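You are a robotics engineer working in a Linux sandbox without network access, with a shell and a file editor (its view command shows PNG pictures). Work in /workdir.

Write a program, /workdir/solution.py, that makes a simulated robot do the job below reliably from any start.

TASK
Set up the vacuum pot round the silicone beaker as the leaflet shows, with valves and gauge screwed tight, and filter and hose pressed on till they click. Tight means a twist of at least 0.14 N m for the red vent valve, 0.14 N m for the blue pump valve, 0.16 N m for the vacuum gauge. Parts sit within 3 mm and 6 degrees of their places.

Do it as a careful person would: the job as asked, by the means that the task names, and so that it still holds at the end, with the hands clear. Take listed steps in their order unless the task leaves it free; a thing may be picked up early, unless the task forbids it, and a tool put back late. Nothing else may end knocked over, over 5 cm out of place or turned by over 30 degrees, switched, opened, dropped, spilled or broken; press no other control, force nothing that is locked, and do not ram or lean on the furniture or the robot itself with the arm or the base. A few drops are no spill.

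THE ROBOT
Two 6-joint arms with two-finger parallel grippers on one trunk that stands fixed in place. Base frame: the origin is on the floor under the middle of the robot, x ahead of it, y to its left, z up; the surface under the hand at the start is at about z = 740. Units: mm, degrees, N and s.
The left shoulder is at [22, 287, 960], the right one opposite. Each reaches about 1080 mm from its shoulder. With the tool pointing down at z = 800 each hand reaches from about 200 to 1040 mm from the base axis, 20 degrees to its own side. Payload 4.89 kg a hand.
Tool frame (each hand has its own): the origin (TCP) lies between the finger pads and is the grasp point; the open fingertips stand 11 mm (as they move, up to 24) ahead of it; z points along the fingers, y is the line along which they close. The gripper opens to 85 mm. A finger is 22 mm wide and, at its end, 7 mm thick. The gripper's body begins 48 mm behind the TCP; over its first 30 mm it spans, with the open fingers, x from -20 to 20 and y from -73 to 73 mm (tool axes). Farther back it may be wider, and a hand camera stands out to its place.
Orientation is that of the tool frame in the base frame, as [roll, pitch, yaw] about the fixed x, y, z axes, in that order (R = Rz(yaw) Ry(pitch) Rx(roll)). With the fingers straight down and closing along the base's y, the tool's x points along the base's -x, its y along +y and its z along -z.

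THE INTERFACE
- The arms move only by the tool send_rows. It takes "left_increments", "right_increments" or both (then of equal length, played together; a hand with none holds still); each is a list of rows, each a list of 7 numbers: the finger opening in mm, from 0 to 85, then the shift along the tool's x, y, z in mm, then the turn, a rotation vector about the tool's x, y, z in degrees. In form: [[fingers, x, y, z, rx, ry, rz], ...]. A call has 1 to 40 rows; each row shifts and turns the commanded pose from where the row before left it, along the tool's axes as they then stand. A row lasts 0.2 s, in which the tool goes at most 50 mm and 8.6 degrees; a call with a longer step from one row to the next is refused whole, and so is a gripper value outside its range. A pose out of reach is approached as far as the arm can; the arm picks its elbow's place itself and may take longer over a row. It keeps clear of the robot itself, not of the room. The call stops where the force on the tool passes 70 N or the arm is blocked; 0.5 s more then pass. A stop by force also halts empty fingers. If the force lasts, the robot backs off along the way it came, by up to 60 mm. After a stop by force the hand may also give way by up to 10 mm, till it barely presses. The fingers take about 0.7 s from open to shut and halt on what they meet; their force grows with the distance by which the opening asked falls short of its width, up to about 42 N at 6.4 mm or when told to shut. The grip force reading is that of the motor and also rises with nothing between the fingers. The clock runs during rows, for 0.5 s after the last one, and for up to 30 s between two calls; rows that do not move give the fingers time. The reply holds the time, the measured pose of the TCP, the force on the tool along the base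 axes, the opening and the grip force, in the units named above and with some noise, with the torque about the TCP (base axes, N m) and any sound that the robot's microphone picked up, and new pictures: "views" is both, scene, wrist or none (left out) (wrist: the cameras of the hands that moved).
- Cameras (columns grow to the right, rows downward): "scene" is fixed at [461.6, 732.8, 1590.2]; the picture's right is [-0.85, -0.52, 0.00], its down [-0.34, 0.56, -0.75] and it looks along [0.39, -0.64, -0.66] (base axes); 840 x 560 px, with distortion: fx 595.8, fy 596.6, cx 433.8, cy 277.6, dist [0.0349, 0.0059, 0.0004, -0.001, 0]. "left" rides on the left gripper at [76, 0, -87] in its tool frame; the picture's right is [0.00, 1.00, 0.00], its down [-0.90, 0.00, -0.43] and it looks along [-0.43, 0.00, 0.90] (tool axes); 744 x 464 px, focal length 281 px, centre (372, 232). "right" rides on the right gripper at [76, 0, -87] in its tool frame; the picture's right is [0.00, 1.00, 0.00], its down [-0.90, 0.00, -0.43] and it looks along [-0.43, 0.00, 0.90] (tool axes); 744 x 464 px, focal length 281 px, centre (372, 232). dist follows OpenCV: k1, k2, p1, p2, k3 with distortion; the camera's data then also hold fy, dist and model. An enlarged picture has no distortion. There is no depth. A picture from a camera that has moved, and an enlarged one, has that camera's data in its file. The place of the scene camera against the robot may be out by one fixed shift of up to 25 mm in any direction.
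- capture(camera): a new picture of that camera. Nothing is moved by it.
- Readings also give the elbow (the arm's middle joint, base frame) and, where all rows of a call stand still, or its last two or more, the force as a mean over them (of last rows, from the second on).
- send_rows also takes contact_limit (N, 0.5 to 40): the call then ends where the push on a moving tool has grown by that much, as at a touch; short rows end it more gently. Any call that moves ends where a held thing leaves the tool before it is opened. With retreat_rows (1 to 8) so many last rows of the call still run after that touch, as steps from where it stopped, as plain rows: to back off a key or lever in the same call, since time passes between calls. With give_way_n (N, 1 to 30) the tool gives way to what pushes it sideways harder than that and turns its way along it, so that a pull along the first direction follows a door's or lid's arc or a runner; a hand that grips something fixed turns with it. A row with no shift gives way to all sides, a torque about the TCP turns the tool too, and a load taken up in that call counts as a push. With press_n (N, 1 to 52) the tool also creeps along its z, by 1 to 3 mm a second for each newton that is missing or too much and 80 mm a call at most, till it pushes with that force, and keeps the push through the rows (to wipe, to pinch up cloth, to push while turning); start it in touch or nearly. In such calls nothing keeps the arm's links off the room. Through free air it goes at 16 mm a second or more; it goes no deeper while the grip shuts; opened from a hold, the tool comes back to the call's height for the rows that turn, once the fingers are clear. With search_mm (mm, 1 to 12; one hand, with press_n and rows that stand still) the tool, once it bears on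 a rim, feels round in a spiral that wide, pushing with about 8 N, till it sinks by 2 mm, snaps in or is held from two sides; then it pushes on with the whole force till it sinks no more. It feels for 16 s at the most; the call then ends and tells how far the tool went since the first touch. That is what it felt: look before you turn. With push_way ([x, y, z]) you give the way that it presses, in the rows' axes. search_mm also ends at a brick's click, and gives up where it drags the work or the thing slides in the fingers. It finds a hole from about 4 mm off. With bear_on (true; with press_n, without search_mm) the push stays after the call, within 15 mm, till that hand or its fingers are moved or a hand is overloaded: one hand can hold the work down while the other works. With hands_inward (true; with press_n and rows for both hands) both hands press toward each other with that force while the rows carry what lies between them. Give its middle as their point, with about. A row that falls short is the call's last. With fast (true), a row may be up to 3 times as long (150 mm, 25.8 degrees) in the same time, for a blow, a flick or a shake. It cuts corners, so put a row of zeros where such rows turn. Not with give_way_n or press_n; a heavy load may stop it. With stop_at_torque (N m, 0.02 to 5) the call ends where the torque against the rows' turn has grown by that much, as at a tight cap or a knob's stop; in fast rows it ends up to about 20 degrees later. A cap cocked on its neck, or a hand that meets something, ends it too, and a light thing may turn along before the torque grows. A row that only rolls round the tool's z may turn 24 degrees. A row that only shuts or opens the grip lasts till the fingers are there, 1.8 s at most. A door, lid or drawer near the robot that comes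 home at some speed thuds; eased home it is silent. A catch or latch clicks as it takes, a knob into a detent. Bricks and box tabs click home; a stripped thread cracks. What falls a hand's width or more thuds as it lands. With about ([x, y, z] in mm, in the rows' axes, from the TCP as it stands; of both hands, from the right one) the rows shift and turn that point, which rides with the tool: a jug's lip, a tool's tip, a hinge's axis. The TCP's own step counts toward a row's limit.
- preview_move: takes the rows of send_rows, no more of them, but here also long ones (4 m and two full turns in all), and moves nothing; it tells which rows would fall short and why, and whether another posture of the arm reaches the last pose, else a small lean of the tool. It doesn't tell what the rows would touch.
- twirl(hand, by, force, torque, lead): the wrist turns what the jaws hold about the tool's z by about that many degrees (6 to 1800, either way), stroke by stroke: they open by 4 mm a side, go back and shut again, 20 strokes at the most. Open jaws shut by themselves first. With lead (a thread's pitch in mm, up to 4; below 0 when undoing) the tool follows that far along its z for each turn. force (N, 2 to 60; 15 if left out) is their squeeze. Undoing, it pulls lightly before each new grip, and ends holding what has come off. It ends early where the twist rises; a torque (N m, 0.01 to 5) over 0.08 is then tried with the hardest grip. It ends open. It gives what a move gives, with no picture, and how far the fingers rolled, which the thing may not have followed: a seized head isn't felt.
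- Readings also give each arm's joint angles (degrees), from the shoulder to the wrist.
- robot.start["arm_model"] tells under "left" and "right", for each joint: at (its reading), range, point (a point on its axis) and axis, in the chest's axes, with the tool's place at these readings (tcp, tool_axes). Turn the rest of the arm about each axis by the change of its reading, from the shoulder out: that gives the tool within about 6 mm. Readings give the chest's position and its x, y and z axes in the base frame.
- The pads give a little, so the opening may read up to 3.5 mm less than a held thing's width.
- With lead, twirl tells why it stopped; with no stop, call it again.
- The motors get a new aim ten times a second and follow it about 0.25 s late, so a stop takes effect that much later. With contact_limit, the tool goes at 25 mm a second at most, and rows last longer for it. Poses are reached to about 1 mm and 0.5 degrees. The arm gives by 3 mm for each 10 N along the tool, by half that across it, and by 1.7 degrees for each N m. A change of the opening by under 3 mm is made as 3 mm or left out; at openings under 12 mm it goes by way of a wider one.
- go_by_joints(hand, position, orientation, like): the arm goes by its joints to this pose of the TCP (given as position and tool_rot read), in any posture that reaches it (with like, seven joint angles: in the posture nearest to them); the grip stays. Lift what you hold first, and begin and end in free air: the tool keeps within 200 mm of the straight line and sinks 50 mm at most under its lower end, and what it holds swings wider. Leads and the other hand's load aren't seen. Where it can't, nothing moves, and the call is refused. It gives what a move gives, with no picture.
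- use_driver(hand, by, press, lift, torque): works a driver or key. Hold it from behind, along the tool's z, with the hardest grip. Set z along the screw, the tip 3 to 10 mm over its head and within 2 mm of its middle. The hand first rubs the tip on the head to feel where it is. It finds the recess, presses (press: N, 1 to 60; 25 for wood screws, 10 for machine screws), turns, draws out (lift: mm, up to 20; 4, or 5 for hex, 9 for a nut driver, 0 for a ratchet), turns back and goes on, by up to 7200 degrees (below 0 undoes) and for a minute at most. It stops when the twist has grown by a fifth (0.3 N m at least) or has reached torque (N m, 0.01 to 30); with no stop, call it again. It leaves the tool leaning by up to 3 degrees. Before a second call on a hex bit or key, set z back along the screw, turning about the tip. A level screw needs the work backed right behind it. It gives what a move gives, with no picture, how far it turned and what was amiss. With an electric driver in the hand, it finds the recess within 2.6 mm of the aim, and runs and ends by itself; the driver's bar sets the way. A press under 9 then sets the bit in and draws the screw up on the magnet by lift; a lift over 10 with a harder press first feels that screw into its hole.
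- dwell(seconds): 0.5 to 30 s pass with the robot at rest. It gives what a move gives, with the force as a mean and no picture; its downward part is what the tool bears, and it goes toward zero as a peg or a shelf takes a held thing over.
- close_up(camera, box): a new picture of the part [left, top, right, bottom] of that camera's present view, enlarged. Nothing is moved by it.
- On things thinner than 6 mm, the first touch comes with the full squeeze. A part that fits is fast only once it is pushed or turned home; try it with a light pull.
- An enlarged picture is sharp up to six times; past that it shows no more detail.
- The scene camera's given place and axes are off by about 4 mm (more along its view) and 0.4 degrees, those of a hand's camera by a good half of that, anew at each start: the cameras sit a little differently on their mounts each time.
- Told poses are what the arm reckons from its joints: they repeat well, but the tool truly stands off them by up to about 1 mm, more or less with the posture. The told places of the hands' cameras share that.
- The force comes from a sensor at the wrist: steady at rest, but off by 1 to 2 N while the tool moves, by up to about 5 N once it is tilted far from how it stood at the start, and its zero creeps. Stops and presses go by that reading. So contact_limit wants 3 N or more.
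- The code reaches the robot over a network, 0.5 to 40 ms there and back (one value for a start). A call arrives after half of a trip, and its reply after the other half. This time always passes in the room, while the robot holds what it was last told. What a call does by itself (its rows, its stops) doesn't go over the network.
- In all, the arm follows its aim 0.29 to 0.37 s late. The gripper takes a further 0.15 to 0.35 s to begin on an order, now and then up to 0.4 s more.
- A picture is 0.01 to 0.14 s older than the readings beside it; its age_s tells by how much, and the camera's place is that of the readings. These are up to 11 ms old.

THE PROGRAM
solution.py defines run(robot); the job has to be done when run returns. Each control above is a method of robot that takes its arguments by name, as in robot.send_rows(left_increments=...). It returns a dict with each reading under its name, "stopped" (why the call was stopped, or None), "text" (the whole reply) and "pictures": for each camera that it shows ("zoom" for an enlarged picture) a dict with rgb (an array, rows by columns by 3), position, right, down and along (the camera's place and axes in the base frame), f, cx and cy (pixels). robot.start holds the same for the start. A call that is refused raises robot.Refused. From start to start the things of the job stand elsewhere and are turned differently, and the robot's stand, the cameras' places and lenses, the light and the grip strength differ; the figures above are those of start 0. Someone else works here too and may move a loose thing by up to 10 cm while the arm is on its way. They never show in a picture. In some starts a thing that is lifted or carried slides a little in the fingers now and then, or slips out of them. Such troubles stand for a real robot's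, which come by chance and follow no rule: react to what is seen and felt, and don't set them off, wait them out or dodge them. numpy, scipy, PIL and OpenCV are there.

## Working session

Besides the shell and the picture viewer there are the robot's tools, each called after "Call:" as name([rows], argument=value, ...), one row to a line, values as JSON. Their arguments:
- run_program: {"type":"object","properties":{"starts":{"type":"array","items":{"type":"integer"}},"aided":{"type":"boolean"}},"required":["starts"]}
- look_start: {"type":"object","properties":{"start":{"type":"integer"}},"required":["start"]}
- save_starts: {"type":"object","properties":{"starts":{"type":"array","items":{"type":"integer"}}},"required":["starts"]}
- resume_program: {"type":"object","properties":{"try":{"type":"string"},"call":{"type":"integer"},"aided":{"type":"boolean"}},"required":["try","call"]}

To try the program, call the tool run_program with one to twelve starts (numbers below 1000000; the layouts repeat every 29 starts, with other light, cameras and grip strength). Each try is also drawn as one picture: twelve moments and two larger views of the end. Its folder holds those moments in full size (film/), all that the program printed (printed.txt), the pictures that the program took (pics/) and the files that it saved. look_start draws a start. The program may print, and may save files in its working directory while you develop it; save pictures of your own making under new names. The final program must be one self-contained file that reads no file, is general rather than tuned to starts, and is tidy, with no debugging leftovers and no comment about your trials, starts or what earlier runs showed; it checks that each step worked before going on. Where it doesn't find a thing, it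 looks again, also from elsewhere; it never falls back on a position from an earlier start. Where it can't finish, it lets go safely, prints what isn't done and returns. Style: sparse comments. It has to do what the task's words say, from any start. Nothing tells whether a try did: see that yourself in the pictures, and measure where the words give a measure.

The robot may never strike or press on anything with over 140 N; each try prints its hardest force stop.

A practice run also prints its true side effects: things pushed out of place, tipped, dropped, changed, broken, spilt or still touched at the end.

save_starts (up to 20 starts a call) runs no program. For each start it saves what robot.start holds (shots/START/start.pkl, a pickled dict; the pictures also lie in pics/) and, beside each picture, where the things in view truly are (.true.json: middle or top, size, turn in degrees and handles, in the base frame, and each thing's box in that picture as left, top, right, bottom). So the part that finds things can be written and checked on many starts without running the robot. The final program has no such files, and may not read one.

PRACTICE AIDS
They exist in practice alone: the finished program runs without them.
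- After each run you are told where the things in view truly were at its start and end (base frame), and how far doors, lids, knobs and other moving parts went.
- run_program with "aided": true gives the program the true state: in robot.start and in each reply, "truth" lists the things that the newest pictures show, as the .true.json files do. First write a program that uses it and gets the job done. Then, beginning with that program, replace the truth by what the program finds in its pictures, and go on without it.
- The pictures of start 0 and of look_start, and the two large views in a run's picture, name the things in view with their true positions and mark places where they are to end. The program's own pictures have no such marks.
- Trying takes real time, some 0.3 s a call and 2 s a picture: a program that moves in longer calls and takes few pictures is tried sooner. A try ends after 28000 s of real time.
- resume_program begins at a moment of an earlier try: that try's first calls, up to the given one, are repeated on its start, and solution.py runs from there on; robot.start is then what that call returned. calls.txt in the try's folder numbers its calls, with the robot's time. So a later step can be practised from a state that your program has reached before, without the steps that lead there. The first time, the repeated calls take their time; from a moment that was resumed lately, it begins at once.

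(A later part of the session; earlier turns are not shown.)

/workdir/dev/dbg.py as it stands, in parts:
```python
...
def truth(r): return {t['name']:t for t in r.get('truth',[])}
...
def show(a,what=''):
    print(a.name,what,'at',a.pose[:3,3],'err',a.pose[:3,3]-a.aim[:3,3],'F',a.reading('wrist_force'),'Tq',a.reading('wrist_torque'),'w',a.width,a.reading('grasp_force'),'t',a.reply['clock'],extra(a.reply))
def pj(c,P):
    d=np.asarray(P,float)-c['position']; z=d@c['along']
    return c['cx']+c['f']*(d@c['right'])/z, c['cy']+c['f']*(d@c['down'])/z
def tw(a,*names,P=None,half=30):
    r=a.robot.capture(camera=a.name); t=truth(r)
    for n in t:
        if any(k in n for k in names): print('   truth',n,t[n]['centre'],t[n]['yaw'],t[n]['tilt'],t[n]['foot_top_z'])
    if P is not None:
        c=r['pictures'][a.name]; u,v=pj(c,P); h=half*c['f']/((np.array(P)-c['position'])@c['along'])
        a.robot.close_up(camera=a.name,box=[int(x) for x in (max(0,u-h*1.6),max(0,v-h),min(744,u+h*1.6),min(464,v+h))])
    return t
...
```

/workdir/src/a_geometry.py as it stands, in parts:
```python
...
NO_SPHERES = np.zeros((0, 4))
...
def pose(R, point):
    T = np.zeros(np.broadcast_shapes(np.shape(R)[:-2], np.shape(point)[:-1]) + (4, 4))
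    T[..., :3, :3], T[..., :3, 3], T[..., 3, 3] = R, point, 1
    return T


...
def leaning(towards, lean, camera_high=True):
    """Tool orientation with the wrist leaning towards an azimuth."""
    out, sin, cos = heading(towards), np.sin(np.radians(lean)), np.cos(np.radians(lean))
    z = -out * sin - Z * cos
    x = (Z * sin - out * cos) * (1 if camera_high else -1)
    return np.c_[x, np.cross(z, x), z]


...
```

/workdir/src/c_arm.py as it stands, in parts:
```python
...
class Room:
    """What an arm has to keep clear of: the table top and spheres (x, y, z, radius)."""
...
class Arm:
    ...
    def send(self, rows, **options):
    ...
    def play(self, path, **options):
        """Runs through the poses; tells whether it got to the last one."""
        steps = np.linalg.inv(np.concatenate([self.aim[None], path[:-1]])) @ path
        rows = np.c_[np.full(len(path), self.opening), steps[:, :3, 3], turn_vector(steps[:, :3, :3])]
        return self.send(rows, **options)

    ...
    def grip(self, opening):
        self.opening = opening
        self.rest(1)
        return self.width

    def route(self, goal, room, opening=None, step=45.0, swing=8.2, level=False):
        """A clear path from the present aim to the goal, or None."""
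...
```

```bash
cd /workdir; cut -c1-220 runs/017_start0/printed.txt | head -22
```

```text
right 0 at [ 781.7  -50.7 1063. ] err [0.1 0.2 1.4] F [-1.1 -2.  14.4] Tq [ 0.13  0.04 -0.02] w 18.9 41.8 t 268.5 []
right 1 at [ 781.7  -50.8 1062.9] err [0.1 0.1 2.8] F [ 0.4  0.8 16.5] Tq [ 0.21  0.01 -0.05] w 18.9 41.8 t 269.4 []
right 2 at [ 781.4  -50.8 1062.7] err [-0.2  0.1  4.1] F [ 1.2 -0.4 19.9] Tq [ 0.3  -0.05 -0.11] w 18.9 41.4 t 270.2 []
right 3 at [ 781.6  -50.9 1062.6] err [-0.   0.   5.5] F [-1.5 -0.1 22. ] Tq [ 0.31  0.03 -0.01] w 18.9 42.6 t 271.1 []
right 4 at [ 781.6  -50.9 1061.5] err [-0.  -0.   5.9] F [ 1.2  1.2 24.4] Tq [ 0.42  0.06 -0.04] w 18.9 41.9 t 272.0 ['heard: snap']
right 5 at [ 781.5  -50.8 1061.3] err [-0.1  0.1  7.2] F [ 2.4  0.  25.7] Tq [ 0.46  0.06 -0.06] w 18.9 42.1 t 272.8 []
right 6 at [ 781.6  -50.7 1058.9] err [-0.   0.2  6.3] F [ 1.3  1.4 25. ] Tq [ 0.52  0.14 -0.01] w 18.9 41.5 t 273.7 []
right 7 at [ 781.5  -50.8 1058.3] err [-0.1  0.1  7.2] F [ 1.9 -0.2 25.9] Tq [ 0.5   0.11 -0.06] w 18.9 42.3 t 274.6 []
right 8 at [ 781.5  -50.9 1057.8] err [-0.1 -0.   8.2] F [ 0.7  1.8 28.3] Tq [ 0.5   0.16 -0.06] w 18.9 41.2 t 275.4 []
right 9 at [ 781.6  -51.  1057.4] err [-0.  -0.1  9.3] F [ 1.4  0.5 31.1] Tq [ 0.52  0.11 -0.12] w 18.9 42.1 t 276.3 []
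right 10 at [ 781.7  -50.9 1057.3] err [ 0.1 -0.  10.7] F [-1.4 -1.2 32.7] Tq [ 0.56  0.18 -0.06] w 18.9 41.5 t 277.2 []
right 11 at [ 781.6  -51.  1057.2] err [-0.  -0.1 12.1] F [ 2.   1.  36.4] Tq [ 0.59  0.19 -0.07] w 18.9 41.8 t 278.1 []
right 12 at [ 781.7  -51.  1057.1] err [ 0.1 -0.1 13.5] F [-1.2 -1.  38.5] Tq [ 0.62  0.21 -0.05] w 18.9 41.6 t 278.9 []
right 13 at [ 781.6  -51.1 1057. ] err [-0.  -0.2 14.9] F [ 2.8  1.3 41.8] Tq [ 0.69  0.22 -0.04] w 18.9 42.3 t 279.8 []
   truth rubber gasket [787.0, 28.0, 982.0] -91.0 0 [973.0, 991.0]
   truth acrylic lid [788.0, 29.0, 1005.0] -92.0 0 [984.0, 1027.0]
   truth blue pump valve [785.0, -30.0, 1029.0] -133.0 0 [1002.0, 1055.0]
   truth blue hose coupler [790.0, -31.0, 1059.0] -92.0 0 [1041.0, 1077.0]
right relax at [ 781.8  -50.8 1057.4] err [0.2 0.1 0.4] F [-0.3 -2.3 15.1] Tq [ 0.38  0.03 -0.02] w 18.9 41.9 t 280.8 []
right swivel at [ 783.6  -51.1 1057.4] err [0.21 0.04 0.4 ] F [-2.4 -0.5 15.2] Tq [ 0.27  0.13 -0.12] w 18.9 41.2 t 281.6 []
   truth acrylic lid [788.0, 29.0, 1005.0] -92.0 0 [984.0, 1027.0]
   truth blue pump valve [785.0, -30.0, 1029.0] -128.0 0 [1002.0, 1055.0]
```

```bash
cd /workdir; sed -n 130,140p runs/013_start0/calls.txt; cat > dev/e14.py <<'E'
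def run(robot):
    R=Arm(robot,'right'); R.opening=0
    for i in range(22):
        R.send([[0,0,0,0,0,0,3]]+[[0,0,0,0,0,0,0]]*2); show(R,3*i+3)
        if i%3==2: tw(R,'lid','blue pump','gasket','pot')
    R.grip(42); tw(R,'lid','blue pump','gasket','pot')
E
cat src/a_geometry.py src/c_arm.py dev/dbg.py dev/e14.py > solution.py
```

```text
130 215.5 s send_rows
131 216.4 s send_rows
132 217.3 s send_rows
133 218.2 s send_rows
134 219.0 s send_rows
135 219.9 s send_rows
136 219.9 s capture
137 221.2 s send_rows
138 221.2 s capture
139 222.3 s send_rows
140 224.6 s send_rows
```

Call:
resume_program(try="013_start0", call=135, aided=true)

```text
start 0: the program ran to its end; ended at 242 s after 31 calls; force stops 0; side effects: none; picture: runs/018_start0/film.png
truly, at the start (base frame, mm): vacuum pot middle [787.0, 30.0, 929.0], turned -92.0 degrees; silicone beaker middle [633.0, 115.0, 918.0], turned 71.0 degrees; rubber gasket middle [940.0, 270.0, 887.0], turned -90.0 degrees; acrylic lid middle [712.0, 385.0, 899.0], turned -22.0 degrees; red vent valve middle [940.0, -144.0, 891.0], turned 129.0 degrees; blue pump valve middle [616.0, -77.0, 891.0], turned -62.0 degrees; vacuum gauge middle [893.0, -247.0, 897.0], turned 138.0 degrees; air filter middle [719.0, -233.0, 887.0], turned 106.0 degrees; blue hose coupler middle [766.0, -227.0, 886.0], turned 166.0 degrees; gauge block middle [855.0, -170.0, 885.0], turned -90.0 degrees
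truly, at the end (base frame, mm): vacuum pot middle [779.0, 20.0, 929.0], turned -83.0 degrees; silicone beaker middle [780.0, 20.0, 926.0], turned 80.0 degrees; rubber gasket middle [780.0, 18.0, 982.0], turned -82.0 degrees; acrylic lid middle [780.0, 16.0, 1005.0], turned -82.0 degrees; red vent valve middle [940.0, -144.0, 891.0], turned 129.0 degrees; blue pump valve middle [788.0, -43.0, 1029.0], turned -138.0 degrees; vacuum gauge middle [893.0, -247.0, 897.0], turned 138.0 degrees; air filter middle [719.0, -233.0, 887.0], turned 106.0 degrees; blue hose coupler middle [766.0, -227.0, 886.0], turned 166.0 degrees; blue vacuum hose middle [910.0, -70.0, 887.0]; gauge block middle [855.0, -170.0, 885.0], turned -90.0 degrees; vacuum pump middle [1100.0, -124.0, 944.0], turned -87.0 degrees
rm can: row 1 (row 1: joint 6 at its end (1 is at the shoulder); short by 1.0 mm and 3.0 degrees)']
right 51 at [ 789.5  -44.9 1043. ] err [0. 0. 0.] F [-6.2  8.6  0.7] Tq [-0.04  0.04  0.24] w 26.6 41.2 t 235.3 ['right hand out of reach, approached as far as the arm can: row 1 (row 1: joint 6 at its end (1 is at the shoulder); short by 1.0 mm and 3.0 degrees)']
right 54 at [ 789.6  -45.7 1043. ] err [0. 0. 0.] F [-6.2  8.8  0.4] Tq [0.   0.02 0.27] w 26.6 42.5 t 236.2 ['right hand out of reach, approached as far as the arm can: row 1 (row 1: joint 6 at its end (1 is at the shoulder); short by 1.0 mm and 3.0 degrees)']
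   truth vacuum pot [781.0, 22.0, 930.0] -86.0 1 [877.0, 983.0]
   truth rubber gasket [782.0, 19.0, 983.0] -84.0 1 [972.0, 994.0]
   truth acrylic lid [783.0, 16.0, 1009.0] -85.0 3 [982.0, 1036.0]
   truth blue pump valve [789.0, -45.0, 1030.0] -138.0 3 [1002.0, 1057.0]
right 57 at [ 790.   -46.7 1043.1] err [0. 0. 0.] F [-6.1  8.3  0.3] Tq [0.08 0.03 0.26] w 26.6 41.5 t 237.1 ['right hand out of reach, approached as far as the arm can: row 1 (row 1: joint 6 at its end (1 is at the shoulder); short by 1.0 mm and 3.0 degrees)']
right 60 at [ 790.7  -48.2 1043.1] err [0. 0. 0.] F [-6.9  8.8 -0.1] Tq [-0.05  0.06  0.26] w 26.6 42.1 t 238.0 ['right hand out of reach, approached as far as the arm can: row 1 (row 1: joint 6 at its end (1 is at the shoulder); short by 1.0 mm and 3.0 degrees)']
right 63 at [ 790.5  -48.8 1043.1] err [0. 0. 0.] F [-5.7  8.8  0. ] Tq [-0.04  0.04  0.26] w 26.6 41.9 t 238.9 ['right hand out of reach, approached as far as the arm can: row 1 (row 1: joint 6 at its end (1 is at the shoulder); short by 1.0 mm and 3.0 degrees)']
   truth vacuum pot [779.0, 20.0, 930.0] -84.0 2 [876.0, 985.0]
   truth rubber gasket [780.0, 16.0, 983.0] -83.0 2 [972.0, 995.0]
   truth acrylic lid [782.0, 13.0, 1010.0] -83.0 4 [982.0, 1038.0]
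   truth blue pump valve [790.0, -48.0, 1030.0] -138.0 4 [1002.0, 1057.0]
right 66 at [ 791.   -50.7 1043. ] err [0. 0. 0.] F [-5.5  8.4  0.5] Tq [ 0.   -0.03  0.23] w 26.6 41.8 t 239.8 ['right hand out of reach, approached as far as the arm can: row 1 (row 1: joint 6 at its end (1 is at the shoulder); short by 1.0 mm and 3.0 degrees)']
   truth vacuum pot [779.0, 20.0, 929.0] -83.0 0 [878.0, 980.0]
   truth rubber gasket [780.0, 18.0, 982.0] -82.0 0 [973.0, 991.0]
   truth acrylic lid [780.0, 16.0, 1005.0] -82.0 0 [984.0, 1027.0]
   truth blue pump valve [788.0, -43.0, 1029.0] -138.0 0 [1002.0, 1055.0]
```

```bash
cd /workdir; cut -c1-220 runs/018_start0/printed.txt | grep -v gasket
```

```text
right 3 at [ 786.   -30.5 1042.4] err [ 0.1 -0.1  0. ] F [-2.1  2.6 -0.4] Tq [-0.06 -0.1   0.15] w 26.6 41.7 t 221.2 []
right 6 at [ 786.   -30.5 1042.4] err [0. 0. 0.] F [-1.7  2.7 -0.5] Tq [-0.08 -0.04  0.15] w 26.6 41.6 t 222.1 ['right hand out of reach, approached as far as the arm can: row 1 (row 1: joint 6 at its end (1 is at the sh
right 9 at [ 785.8  -31.5 1042.2] err [0. 0. 0.] F [-0.4  2.5 -0.6] Tq [ 0.06 -0.02  0.04] w 26.6 41.6 t 222.9 ['right hand out of reach, approached as far as the arm can: row 1 (row 1: joint 6 at its end (1 is at the sh
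   truth vacuum pot [787.0, 30.0, 929.0] -93.0 0 [878.0, 980.0]
   truth acrylic lid [788.0, 28.0, 1005.0] -93.0 0 [984.0, 1027.0]
   truth blue pump valve [785.0, -32.0, 1029.0] -136.0 0 [1002.0, 1055.0]
   truth vacuum pot leaflet [1143.0, 238.0, 1010.0] -90.0 0 [878.0, 1143.0]
right 12 at [ 786.5  -32.5 1042.5] err [0. 0. 0.] F [-2.   2.8 -0.7] Tq [-0.02 -0.02  0.1 ] w 26.6 42.0 t 223.9 ['right hand out of reach, approached as far as the arm can: row 1 (row 1: joint 6 at its end (1 is at the s
right 15 at [ 786.5  -33.3 1042.2] err [0. 0. 0.] F [-1.3  3.8 -0.4] Tq [-0.31 -0.04  0.1 ] w 26.6 41.9 t 224.7 ['right hand out of reach, approached as far as the arm can: row 1 (row 1: joint 6 at its end (1 is at the s
right 18 at [ 786.8  -33.9 1042.5] err [0. 0. 0.] F [-2.4  5.4 -0.2] Tq [-0.25  0.06  0.13] w 26.6 42.0 t 225.6 ['right hand out of reach, approached as far as the arm can: row 1 (row 1: joint 6 at its end (1 is at the s
   truth vacuum pot [787.0, 30.0, 929.0] -93.0 0 [878.0, 980.0]
   truth acrylic lid [789.0, 26.0, 1006.0] -93.0 0 [984.0, 1028.0]
   truth blue pump valve [786.0, -34.0, 1029.0] -136.0 0 [1002.0, 1056.0]
   truth vacuum pot leaflet [1143.0, 238.0, 1010.0] -90.0 0 [878.0, 1143.0]
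right 21 at [ 786.9  -34.7 1042.6] err [0. 0. 0.] F [-3.1  5.2  0.2] Tq [-0.08 -0.03  0.17] w 26.6 41.7 t 226.5 ['right hand out of reach, approached as far as the arm can: row 1 (row 1: joint 6 at its end (1 is at the s
right 24 at [ 787.   -35.2 1042.7] err [0. 0. 0.] F [-3.7  7.2  0. ] Tq [-0.02  0.07  0.17] w 26.6 41.3 t 227.4 ['right hand out of reach, approached as far as the arm can: row 1 (row 1: joint 6 at its end (1 is at the s
right 27 at [ 786.9  -35.5 1042.9] err [0. 0. 0.] F [-3.1  8.   0.2] Tq [0.04 0.09 0.18] w 26.6 41.5 t 228.3 ['right hand out of reach, approached as far as the arm can: row 1 (row 1: joint 6 at its end (1 is at the shou
   truth vacuum pot [787.0, 30.0, 929.0] -93.0 0 [878.0, 980.0]
   truth acrylic lid [788.0, 25.0, 1007.0] -92.0 1 [983.0, 1031.0]
   truth blue pump valve [786.0, -35.0, 1029.0] -136.0 1 [1002.0, 1056.0]
right 30 at [ 787.   -36.6 1042.7] err [0. 0. 0.] F [-2.8  8.9  0.1] Tq [0.1  0.15 0.17] w 26.6 41.6 t 229.2 ['right hand out of reach, approached as far as the arm can: row 1 (row 1: joint 6 at its end (1 is at the shou
right 33 at [ 787.3  -37.5 1043.1] err [0. 0. 0.] F [-5.1  9.5  0.5] Tq [0.06 0.15 0.18] w 26.6 42.1 t 230.0 ['right hand out of reach, approached as far as the arm can: row 1 (row 1: joint 6 at its end (1 is at the shou
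right 36 at [ 787.3  -38.4 1042.8] err [0. 0. 0.] F [-4.3  9.9 -0.1] Tq [0.03 0.15 0.18] w 26.6 41.3 t 230.9 ['right hand out of reach, approached as far as the arm can: row 1 (row 1: joint 6 at its end (1 is at the shou
   truth vacuum pot [786.0, 28.0, 929.0] -91.0 1 [877.0, 981.0]
   truth acrylic lid [787.0, 23.0, 1008.0] -91.0 2 [983.0, 1033.0]
   truth blue pump valve [787.0, -38.0, 1029.0] -137.0 2 [1002.0, 1057.0]
right 39 at [ 788.   -40.6 1043.1] err [0. 0. 0.] F [-5.6  9.2  0.1] Tq [ 0.04 -0.01  0.21] w 26.6 42.0 t 231.8 ['right hand out of reach, approached as far as the arm can: row 1 (row 1: joint 6 at its end (1 is at the s
right 42 at [ 788.4  -41.5 1043.3] err [0. 0. 0.] F [-5.7  9.8  0.4] Tq [-0.12  0.05  0.22] w 26.6 41.5 t 232.7 ['right hand out of reach, approached as far as the arm can: row 1 (row 1: joint 6 at its end (1 is at the s
right 45 at [ 788.4  -42.3 1043.1] err [0. 0. 0.] F [-6.2  9.7  0.1] Tq [-0.07  0.03  0.23] w 26.6 42.0 t 233.6 ['right hand out of reach, approached as far as the arm can: row 1 (row 1: joint 6 at its end (1 is at the s
   truth vacuum pot [783.0, 25.0, 930.0] -88.0 1 [877.0, 982.0]
   truth acrylic lid [785.0, 19.0, 1008.0] -88.0 2 [982.0, 1034.0]
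   truth blue pump valve [788.0, -42.0, 1029.0] -137.0 2 [1002.0, 1057.0]
right 48 at [ 788.8  -43.  1043.4] err [0. 0. 0.] F [-5.8  9.   0.3] Tq [0.   0.08 0.24] w 26.6 41.5 t 234.5 ['right hand out of reach, approached as far as the arm can: row 1 (row 1: joint 6 at its end (1 is at the shou
right 51 at [ 789.5  -44.9 1043. ] err [0. 0. 0.] F [-6.2  8.6  0.7] Tq [-0.04  0.04  0.24] w 26.6 41.2 t 235.3 ['right hand out of reach, approached as far as the arm can: row 1 (row 1: joint 6 at its end (1 is at the s
right 54 at [ 789.6  -45.7 1043. ] err [0. 0. 0.] F [-6.2  8.8  0.4] Tq [0.   0.02 0.27] w 26.6 42.5 t 236.2 ['right hand out of reach, approached as far as the arm can: row 1 (row 1: joint 6 at its end (1 is at the shou
   truth vacuum pot [781.0, 22.0, 930.0] -86.0 1 [877.0, 983.0]
   truth acrylic lid [783.0, 16.0, 1009.0] -85.0 3 [982.0, 1036.0]
   truth blue pump valve [789.0, -45.0, 1030.0] -138.0 3 [1002.0, 1057.0]
right 57 at [ 790.   -46.7 1043.1] err [0. 0. 0.] F [-6.1  8.3  0.3] Tq [0.08 0.03 0.26] w 26.6 41.5 t 237.1 ['right hand out of reach, approached as far as the arm can: row 1 (row 1: joint 6 at its end (1 is at the shou
right 60 at [ 790.7  -48.2 1043.1] err [0. 0. 0.] F [-6.9  8.8 -0.1] Tq [-0.05  0.06  0.26] w 26.6 42.1 t 238.0 ['right hand out of reach, approached as far as the arm can: row 1 (row 1: joint 6 at its end (1 is at the s
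right 63 at [ 790.5  -48.8 1043.1] err [0. 0. 0.] F [-5.7  8.8  0. ] Tq [-0.04  0.04  0.26] w 26.6 41.9 t 238.9 ['right hand out of reach, approached as far as the arm can: row 1 (row 1: joint 6 at its end (1 is at the s
   truth vacuum pot [779.0, 20.0, 930.0] -84.0 2 [876.0, 985.0]
   truth acrylic lid [782.0, 13.0, 1010.0] -83.0 4 [982.0, 1038.0]
   truth blue pump valve [790.0, -48.0, 1030.0] -138.0 4 [1002.0, 1057.0]
right 66 at [ 791.   -50.7 1043. ] err [0. 0. 0.] F [-5.5  8.4  0.5] Tq [ 0.   -0.03  0.23] w 26.6 41.8 t 239.8 ['right hand out of reach, approached as far as the arm can: row 1 (row 1: joint 6 at its end (1 is at the s
   truth vacuum pot [779.0, 20.0, 929.0] -83.0 0 [878.0, 980.0]
   truth acrylic lid [780.0, 16.0, 1005.0] -82.0 0 [984.0, 1027.0]
   truth blue pump valve [788.0, -43.0, 1029.0] -138.0 0 [1002.0, 1055.0]
```

```bash
cd /workdir; cat > dev/e14.py <<'E'
def run(robot):
    R=Arm(robot,'right'); R.grip(36)
    R.send([[36,0,0,0,0,0,-20]]*6); R.grip(0); show(R)
    for i in range(22):
        R.send([[0,0,0,0,0,0,3]]+[[0,0,0,0,0,0,0]]*2); show(R,3*i+3)
        if i%2==1: tw(R,'lid','blue pump','gasket','vacuum pot')
    R.grip(42); tw(R,'lid','blue pump','gasket','pot')
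E
cat src/a_geometry.py src/c_arm.py dev/dbg.py dev/e14.py > solution.py
```

```text
(no output)
```

Call:
resume_program(try="013_start0", call=135, aided=true)

```text
start 0: the program ran to its end; ended at 254 s after 38 calls; force stops 0; side effects: none; picture: runs/019_start0/film.png
truly, at the start (base frame, mm): vacuum pot middle [787.0, 30.0, 929.0], turned -92.0 degrees; silicone beaker middle [633.0, 115.0, 918.0], turned 71.0 degrees; rubber gasket middle [940.0, 270.0, 887.0], turned -90.0 degrees; acrylic lid middle [712.0, 385.0, 899.0], turned -22.0 degrees; red vent valve middle [940.0, -144.0, 891.0], turned 129.0 degrees; blue pump valve middle [616.0, -77.0, 891.0], turned -62.0 degrees; vacuum gauge middle [893.0, -247.0, 897.0], turned 138.0 degrees; air filter middle [719.0, -233.0, 887.0], turned 106.0 degrees; blue hose coupler middle [766.0, -227.0, 886.0], turned 166.0 degrees; gauge block middle [855.0, -170.0, 885.0], turned -90.0 degrees
truly, at the end (base frame, mm): vacuum pot middle [788.0, 30.0, 929.0], turned -93.0 degrees; silicone beaker middle [789.0, 30.0, 926.0], turned 71.0 degrees; rubber gasket middle [790.0, 29.0, 982.0], turned -93.0 degrees; acrylic lid middle [791.0, 30.0, 1005.0], turned -97.0 degrees; red vent valve middle [940.0, -144.0, 891.0], turned 129.0 degrees; blue pump valve middle [784.0, -29.0, 1029.0], turned -155.0 degrees; vacuum gauge middle [893.0, -247.0, 897.0], turned 138.0 degrees; air filter middle [719.0, -233.0, 887.0], turned 106.0 degrees; blue hose coupler middle [766.0, -227.0, 886.0], turned 166.0 degrees; blue vacuum hose middle [910.0, -70.0, 887.0]; gauge block middle [855.0, -170.0, 885.0], turned -90.0 degrees; vacuum pump middle [1100.0, -124.0, 944.0], turned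 -87.0 degrees; vacuum pot leaflet middle [1143.0, 238.0, 1010.0], turned -90.0 degrees
  0.15  0.63] w 26.6 41.6 t 245.0 []
   truth vacuum pot [788.0, 30.0, 929.0] -93.0 0 [878.0, 980.0]
   truth rubber gasket [790.0, 29.0, 982.0] -93.0 0 [973.0, 991.0]
   truth acrylic lid [791.0, 30.0, 1005.0] -97.0 0 [984.0, 1027.0]
   truth blue pump valve [784.0, -29.0, 1029.0] -155.0 0 [1002.0, 1055.0]
   truth vacuum pot leaflet [1143.0, 238.0, 1010.0] -90.0 0 [878.0, 1143.0]
right 51 at [ 784.1  -31.3 1042.5] err [-1.8 -0.9  0.1] F [-5.5 -3.4  0. ] Tq [-0.11  0.13  0.51] w 26.6 41.6 t 246.3 []
right 54 at [ 784.   -31.2 1042.5] err [-1.9 -0.8  0.1] F [-6.  -2.7 -0.1] Tq [-0.1   0.18  0.44] w 26.6 41.8 t 247.5 []
   truth vacuum pot [788.0, 30.0, 929.0] -93.0 0 [878.0, 980.0]
   truth rubber gasket [790.0, 29.0, 982.0] -93.0 0 [973.0, 991.0]
   truth acrylic lid [791.0, 30.0, 1005.0] -97.0 0 [984.0, 1027.0]
   truth blue pump valve [784.0, -29.0, 1029.0] -155.0 0 [1002.0, 1055.0]
   truth vacuum pot leaflet [1143.0, 238.0, 1010.0] -90.0 0 [878.0, 1143.0]
right 57 at [ 784.   -30.9 1042.2] err [-1.9 -0.5 -0.2] F [-5.7 -1.8 -1.1] Tq [-0.14  0.15  0.4 ] w 26.6 42.2 t 248.9 []
right 60 at [ 784.1  -30.6 1042.2] err [-1.8 -0.2 -0.2] F [-2.7 -0.4  0. ] Tq [-0.07  0.16  0.25] w 26.6 41.9 t 250.1 []
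   truth vacuum pot [788.0, 30.0, 929.0] -93.0 0 [878.0, 980.0]
   truth rubber gasket [790.0, 29.0, 982.0] -93.0 0 [973.0, 991.0]
   truth acrylic lid [791.0, 30.0, 1005.0] -97.0 0 [984.0, 1027.0]
   truth blue pump valve [784.0, -29.0, 1029.0] -155.0 0 [1002.0, 1055.0]
   truth vacuum pot leaflet [1143.0, 238.0, 1010.0] -90.0 0 [878.0, 1143.0]
right 63 at [ 784.1  -31.1 1042.1] err [-1.8 -0.7 -0.3] F [-6.  -1.5 -0.4] Tq [0.   0.07 0.36] w 26.3 41.6 t 251.4 []
right 66 at [ 784.1  -30.5 1042.1] err [-1.8 -0.1 -0.3] F [-6.1 -2.1 -0.1] Tq [-0.06  0.12  0.47] w 26.3 41.4 t 252.7 []
   truth vacuum pot [788.0, 30.0, 929.0] -93.0 0 [878.0, 980.0]
   truth rubber gasket [790.0, 29.0, 982.0] -93.0 0 [973.0, 991.0]
   truth acrylic lid [791.0, 30.0, 1005.0] -97.0 0 [984.0, 1027.0]
   truth blue pump valve [784.0, -29.0, 1029.0] -155.0 0 [1002.0, 1055.0]
   truth vacuum pot leaflet [1143.0, 238.0, 1010.0] -90.0 0 [878.0, 1143.0]
   truth vacuum pot [788.0, 30.0, 929.0] -93.0 0 [878.0, 980.0]
   truth rubber gasket [790.0, 29.0, 982.0] -93.0 0 [973.0, 991.0]
   truth acrylic lid [791.0, 30.0, 1005.0] -97.0 0 [984.0, 1027.0]
   truth blue pump valve [784.0, -29.0, 1029.0] -155.0 0 [1002.0, 1055.0]
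   truth vacuum pot leaflet [1143.0, 238.0, 1010.0] -90.0 0 [878.0, 1143.0]
```

```bash
cd /workdir; cut -c1-180 runs/019_start0/printed.txt | grep -v leaflet
```

```text
right  at [ 785.8  -31.  1042.8] err [-0.1 -0.6  0.4] F [-1.5 -0.8 -0.6] Tq [ 0.01 -0.1  -0.02] w 26.3 41.5 t 224.3 []
right 3 at [ 785.8  -31.  1042.8] err [-0.1 -0.6  0.4] F [ 0.5  0.  -0.1] Tq [-0.03  0.09  0.15] w 26.3 41.7 t 225.6 []
right 6 at [ 785.7  -31.  1042.8] err [-0.2 -0.6  0.4] F [ 0.3  0.4 -0.1] Tq [-0.08  0.05  0.19] w 26.3 41.5 t 226.9 []
   truth vacuum pot [787.0, 30.0, 929.0] -93.0 0 [878.0, 980.0]
   truth rubber gasket [787.0, 28.0, 982.0] -91.0 0 [973.0, 991.0]
   truth acrylic lid [788.0, 29.0, 1005.0] -92.0 0 [984.0, 1027.0]
   truth blue pump valve [785.0, -30.0, 1029.0] -139.0 0 [1002.0, 1055.0]
right 9 at [ 785.7  -31.  1042.8] err [-0.2 -0.6  0.4] F [0.  0.5 0.1] Tq [-0.09  0.    0.22] w 26.3 42.0 t 228.2 []
right 12 at [ 785.7  -31.1 1042.8] err [-0.2 -0.7  0.4] F [ 0.1  0.1 -0.2] Tq [-0.01  0.02  0.25] w 26.3 41.5 t 229.5 []
   truth vacuum pot [787.0, 30.0, 929.0] -93.0 0 [878.0, 980.0]
   truth rubber gasket [787.0, 28.0, 982.0] -91.0 0 [973.0, 991.0]
   truth acrylic lid [788.0, 29.0, 1005.0] -92.0 0 [984.0, 1027.0]
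   truth blue pump valve [785.0, -30.0, 1029.0] -145.0 0 [1002.0, 1055.0]
right 15 at [ 785.7  -31.1 1042.8] err [-0.2 -0.7  0.4] F [-0.2  0.4 -0.3] Tq [-0.08 -0.02  0.26] w 26.3 41.7 t 230.8 []
right 18 at [ 785.4  -31.1 1042.8] err [-0.5 -0.7  0.4] F [-1.3  0.1 -0.5] Tq [-0.02  0.01  0.32] w 26.3 40.9 t 232.1 []
   truth vacuum pot [787.0, 30.0, 929.0] -93.0 0 [878.0, 980.0]
   truth rubber gasket [787.0, 28.0, 982.0] -91.0 0 [973.0, 991.0]
   truth acrylic lid [788.0, 29.0, 1005.0] -93.0 0 [984.0, 1027.0]
   truth blue pump valve [785.0, -30.0, 1029.0] -151.0 0 [1002.0, 1055.0]
right 21 at [ 785.2  -30.8 1042.8] err [-0.7 -0.4  0.4] F [-0.5  0.2 -0.5] Tq [-0.02  0.08  0.29] w 26.6 41.8 t 233.3 []
right 24 at [ 785.   -30.5 1042.6] err [-0.9 -0.1  0.2] F [-2.3  0.  -0.4] Tq [-0.04  0.02  0.59] w 26.6 42.0 t 234.6 []
   truth vacuum pot [787.0, 30.0, 929.0] -93.0 0 [878.0, 980.0]
   truth rubber gasket [790.0, 29.0, 982.0] -93.0 0 [973.0, 991.0]
   truth acrylic lid [791.0, 30.0, 1005.0] -97.0 0 [984.0, 1027.0]
   truth blue pump valve [784.0, -30.0, 1029.0] -155.0 0 [1002.0, 1055.0]
right 27 at [ 785.   -31.2 1042.7] err [-0.9 -0.8  0.3] F [-4.1 -2.  -0.2] Tq [-0.1   0.09  0.51] w 26.6 42.1 t 235.9 []
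right 30 at [ 785.2  -31.5 1042.6] err [-0.7 -1.1  0.2] F [-2.1 -3.6 -0.1] Tq [-0.08  0.18  0.45] w 26.6 41.7 t 237.2 []
   truth vacuum pot [787.0, 30.0, 929.0] -93.0 0 [878.0, 980.0]
   truth rubber gasket [790.0, 29.0, 982.0] -93.0 0 [973.0, 991.0]
   truth acrylic lid [791.0, 30.0, 1005.0] -97.0 0 [984.0, 1027.0]
   truth blue pump valve [784.0, -30.0, 1029.0] -155.0 0 [1002.0, 1055.0]
right 33 at [ 784.9  -31.5 1042.6] err [-1.  -1.1  0.2] F [-4.  -4.  -0.8] Tq [-0.07  0.08  0.44] w 26.6 42.0 t 238.5 []
right 36 at [ 785.   -31.6 1042.5] err [-0.9 -1.2  0.1] F [-5.9 -3.9  0.1] Tq [-0.03  0.08  0.36] w 26.6 42.0 t 239.8 []
   truth vacuum pot [787.0, 30.0, 929.0] -93.0 0 [878.0, 980.0]
   truth rubber gasket [790.0, 29.0, 982.0] -93.0 0 [973.0, 991.0]
   truth acrylic lid [791.0, 30.0, 1005.0] -97.0 0 [984.0, 1027.0]
   truth blue pump valve [784.0, -29.0, 1029.0] -155.0 0 [1002.0, 1055.0]
right 39 at [ 784.7  -31.3 1042.5] err [-1.2 -0.9  0.1] F [-2.1 -1.8  0.4] Tq [-0.13  0.14  0.28] w 26.6 41.7 t 241.1 []
right 42 at [ 784.8  -31.7 1042.5] err [-1.1 -1.3  0.1] F [-4.1 -2.2 -0.3] Tq [-0.12  0.04  0.45] w 26.3 41.9 t 242.4 []
   truth vacuum pot [787.0, 30.0, 929.0] -93.0 0 [878.0, 980.0]
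   truth rubber gasket [790.0, 29.0, 982.0] -93.0 0 [973.0, 991.0]
   truth acrylic lid [791.0, 30.0, 1005.0] -97.0 0 [984.0, 1027.0]
   truth blue pump valve [784.0, -29.0, 1029.0] -155.0 0 [1002.0, 1055.0]
right 45 at [ 784.3  -31.6 1042.6] err [-1.6 -1.2  0.2] F [-5.6 -4.4 -0.1] Tq [-0.05  0.09  0.57] w 26.3 41.9 t 243.7 []
right 48 at [ 784.4  -32.  1042.6] err [-1.5 -1.6  0.2] F [-6.  -4.8 -0.6] Tq [-0.16  0.15  0.63] w 26.6 41.6 t 245.0 []
   truth vacuum pot [788.0, 30.0, 929.0] -93.0 0 [878.0, 980.0]
   truth rubber gasket [790.0, 29.0, 982.0] -93.0 0 [973.0, 991.0]
   truth acrylic lid [791.0, 30.0, 1005.0] -97.0 0 [984.0, 1027.0]
   truth blue pump valve [784.0, -29.0, 1029.0] -155.0 0 [1002.0, 1055.0]
right 51 at [ 784.1  -31.3 1042.5] err [-1.8 -0.9  0.1] F [-5.5 -3.4  0. ] Tq [-0.11  0.13  0.51] w 26.6 41.6 t 246.3 []
right 54 at [ 784.   -31.2 1042.5] err [-1.9 -0.8  0.1] F [-6.  -2.7 -0.1] Tq [-0.1   0.18  0.44] w 26.6 41.8 t 247.5 []
   truth vacuum pot [788.0, 30.0, 929.0] -93.0 0 [878.0, 980.0]
   truth rubber gasket [790.0, 29.0, 982.0] -93.0 0 [973.0, 991.0]
   truth acrylic lid [791.0, 30.0, 1005.0] -97.0 0 [984.0, 1027.0]
   truth blue pump valve [784.0, -29.0, 1029.0] -155.0 0 [1002.0, 1055.0]
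right 57 at [ 784.   -30.9 1042.2] err [-1.9 -0.5 -0.2] F [-5.7 -1.8 -1.1] Tq [-0.14  0.15  0.4 ] w 26.6 42.2 t 248.9 []
right 60 at [ 784.1  -30.6 1042.2] err [-1.8 -0.2 -0.2] F [-2.7 -0.4  0. ] Tq [-0.07  0.16  0.25] w 26.6 41.9 t 250.1 []
   truth vacuum pot [788.0, 30.0, 929.0] -93.0 0 [878.0, 980.0]
   truth rubber gasket [790.0, 29.0, 982.0] -93.0 0 [973.0, 991.0]
   truth acrylic lid [791.0, 30.0, 1005.0] -97.0 0 [984.0, 1027.0]
   truth blue pump valve [784.0, -29.0, 1029.0] -155.0 0 [1002.0, 1055.0]
right 63 at [ 784.1  -31.1 1042.1] err [-1.8 -0.7 -0.3] F [-6.  -1.5 -0.4] Tq [0.   0.07 0.36] w 26.3 41.6 t 251.4 []
right 66 at [ 784.1  -30.5 1042.1] err [-1.8 -0.1 -0.3] F [-6.1 -2.1 -0.1] Tq [-0.06  0.12  0.47] w 26.3 41.4 t 252.7 []
   truth vacuum pot [788.0, 30.0, 929.0] -93.0 0 [878.0, 980.0]
   truth rubber gasket [790.0, 29.0, 982.0] -93.0 0 [973.0, 991.0]
   truth acrylic lid [791.0, 30.0, 1005.0] -97.0 0 [984.0, 1027.0]
   truth blue pump valve [784.0, -29.0, 1029.0] -155.0 0 [1002.0, 1055.0]
   truth vacuum pot [788.0, 30.0, 929.0] -93.0 0 [878.0, 980.0]
   truth rubber gasket [790.0, 29.0, 982.0] -93.0 0 [973.0, 991.0]
   truth acrylic lid [791.0, 30.0, 1005.0] -97.0 0 [984.0, 1027.0]
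   truth blue pump valve [784.0, -29.0, 1029.0] -155.0 0 [1002.0, 1055.0]
```

```bash
cd /workdir; df -h . | tail -1; cat > dev/e15.py <<'E'
import pickle
def run(robot):
    A={n:Arm(robot,n) for n in ('left','right')}; meta=[]; T={}
    room=Room(878+130,NO_SPHERES)
    def shot(a,label):
        r=robot.capture(camera=a.name); t=truth(r); T.update(t); meta.append(dict(label=label,arm=a.name,T=a.pose,w=a.width,truth=t)); return r['pictures'][a.name],t
    def zoom(a,label,box):
        robot.close_up(camera=a.name,box=[int(v) for v in box]); meta.append(dict(label=label,arm=a.name,T=a.pose,w=a.width,truth=dict(T)))
    def go(a,G):
        p=a.route(G,room); 
        if p is None: print('no route',a.name,G[:3,3]); return
        a.play(p); show(a)
    L,R=A['left'],A['right']; done=set()
    for a,p,k in ((L,(760,440,1190),'L1'),(R,(760,-290,1190),'R1'),(R,(740,-40,1180),'R2')):
        go(a,pose(leaning(90*a.side,25),p)); c,t=shot(a,k)
        if k[1]=='1': zoom(a,'fingers',(196,225,548,445))
        for n in t:
            if n in done or not any(q in n for q in ('valve','filter','coupler','vacuum gauge','beaker')): continue
            u,v=pj(c,t[n]['centre'])
            if 30<v<265 and 50<u<694: done.add(n); zoom(a,n,(u-62,max(0,v-39),u+62,max(0,v-39)+78))
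    print('unseen',[n for n in T if n not in done])
    pickle.dump(meta,open('meta.pkl','wb'))
E
cat src/a_geometry.py src/c_arm.py dev/dbg.py dev/e15.py > solution.py
```

```text
/dev/vda        252G  1.8G   80G   3% /
```

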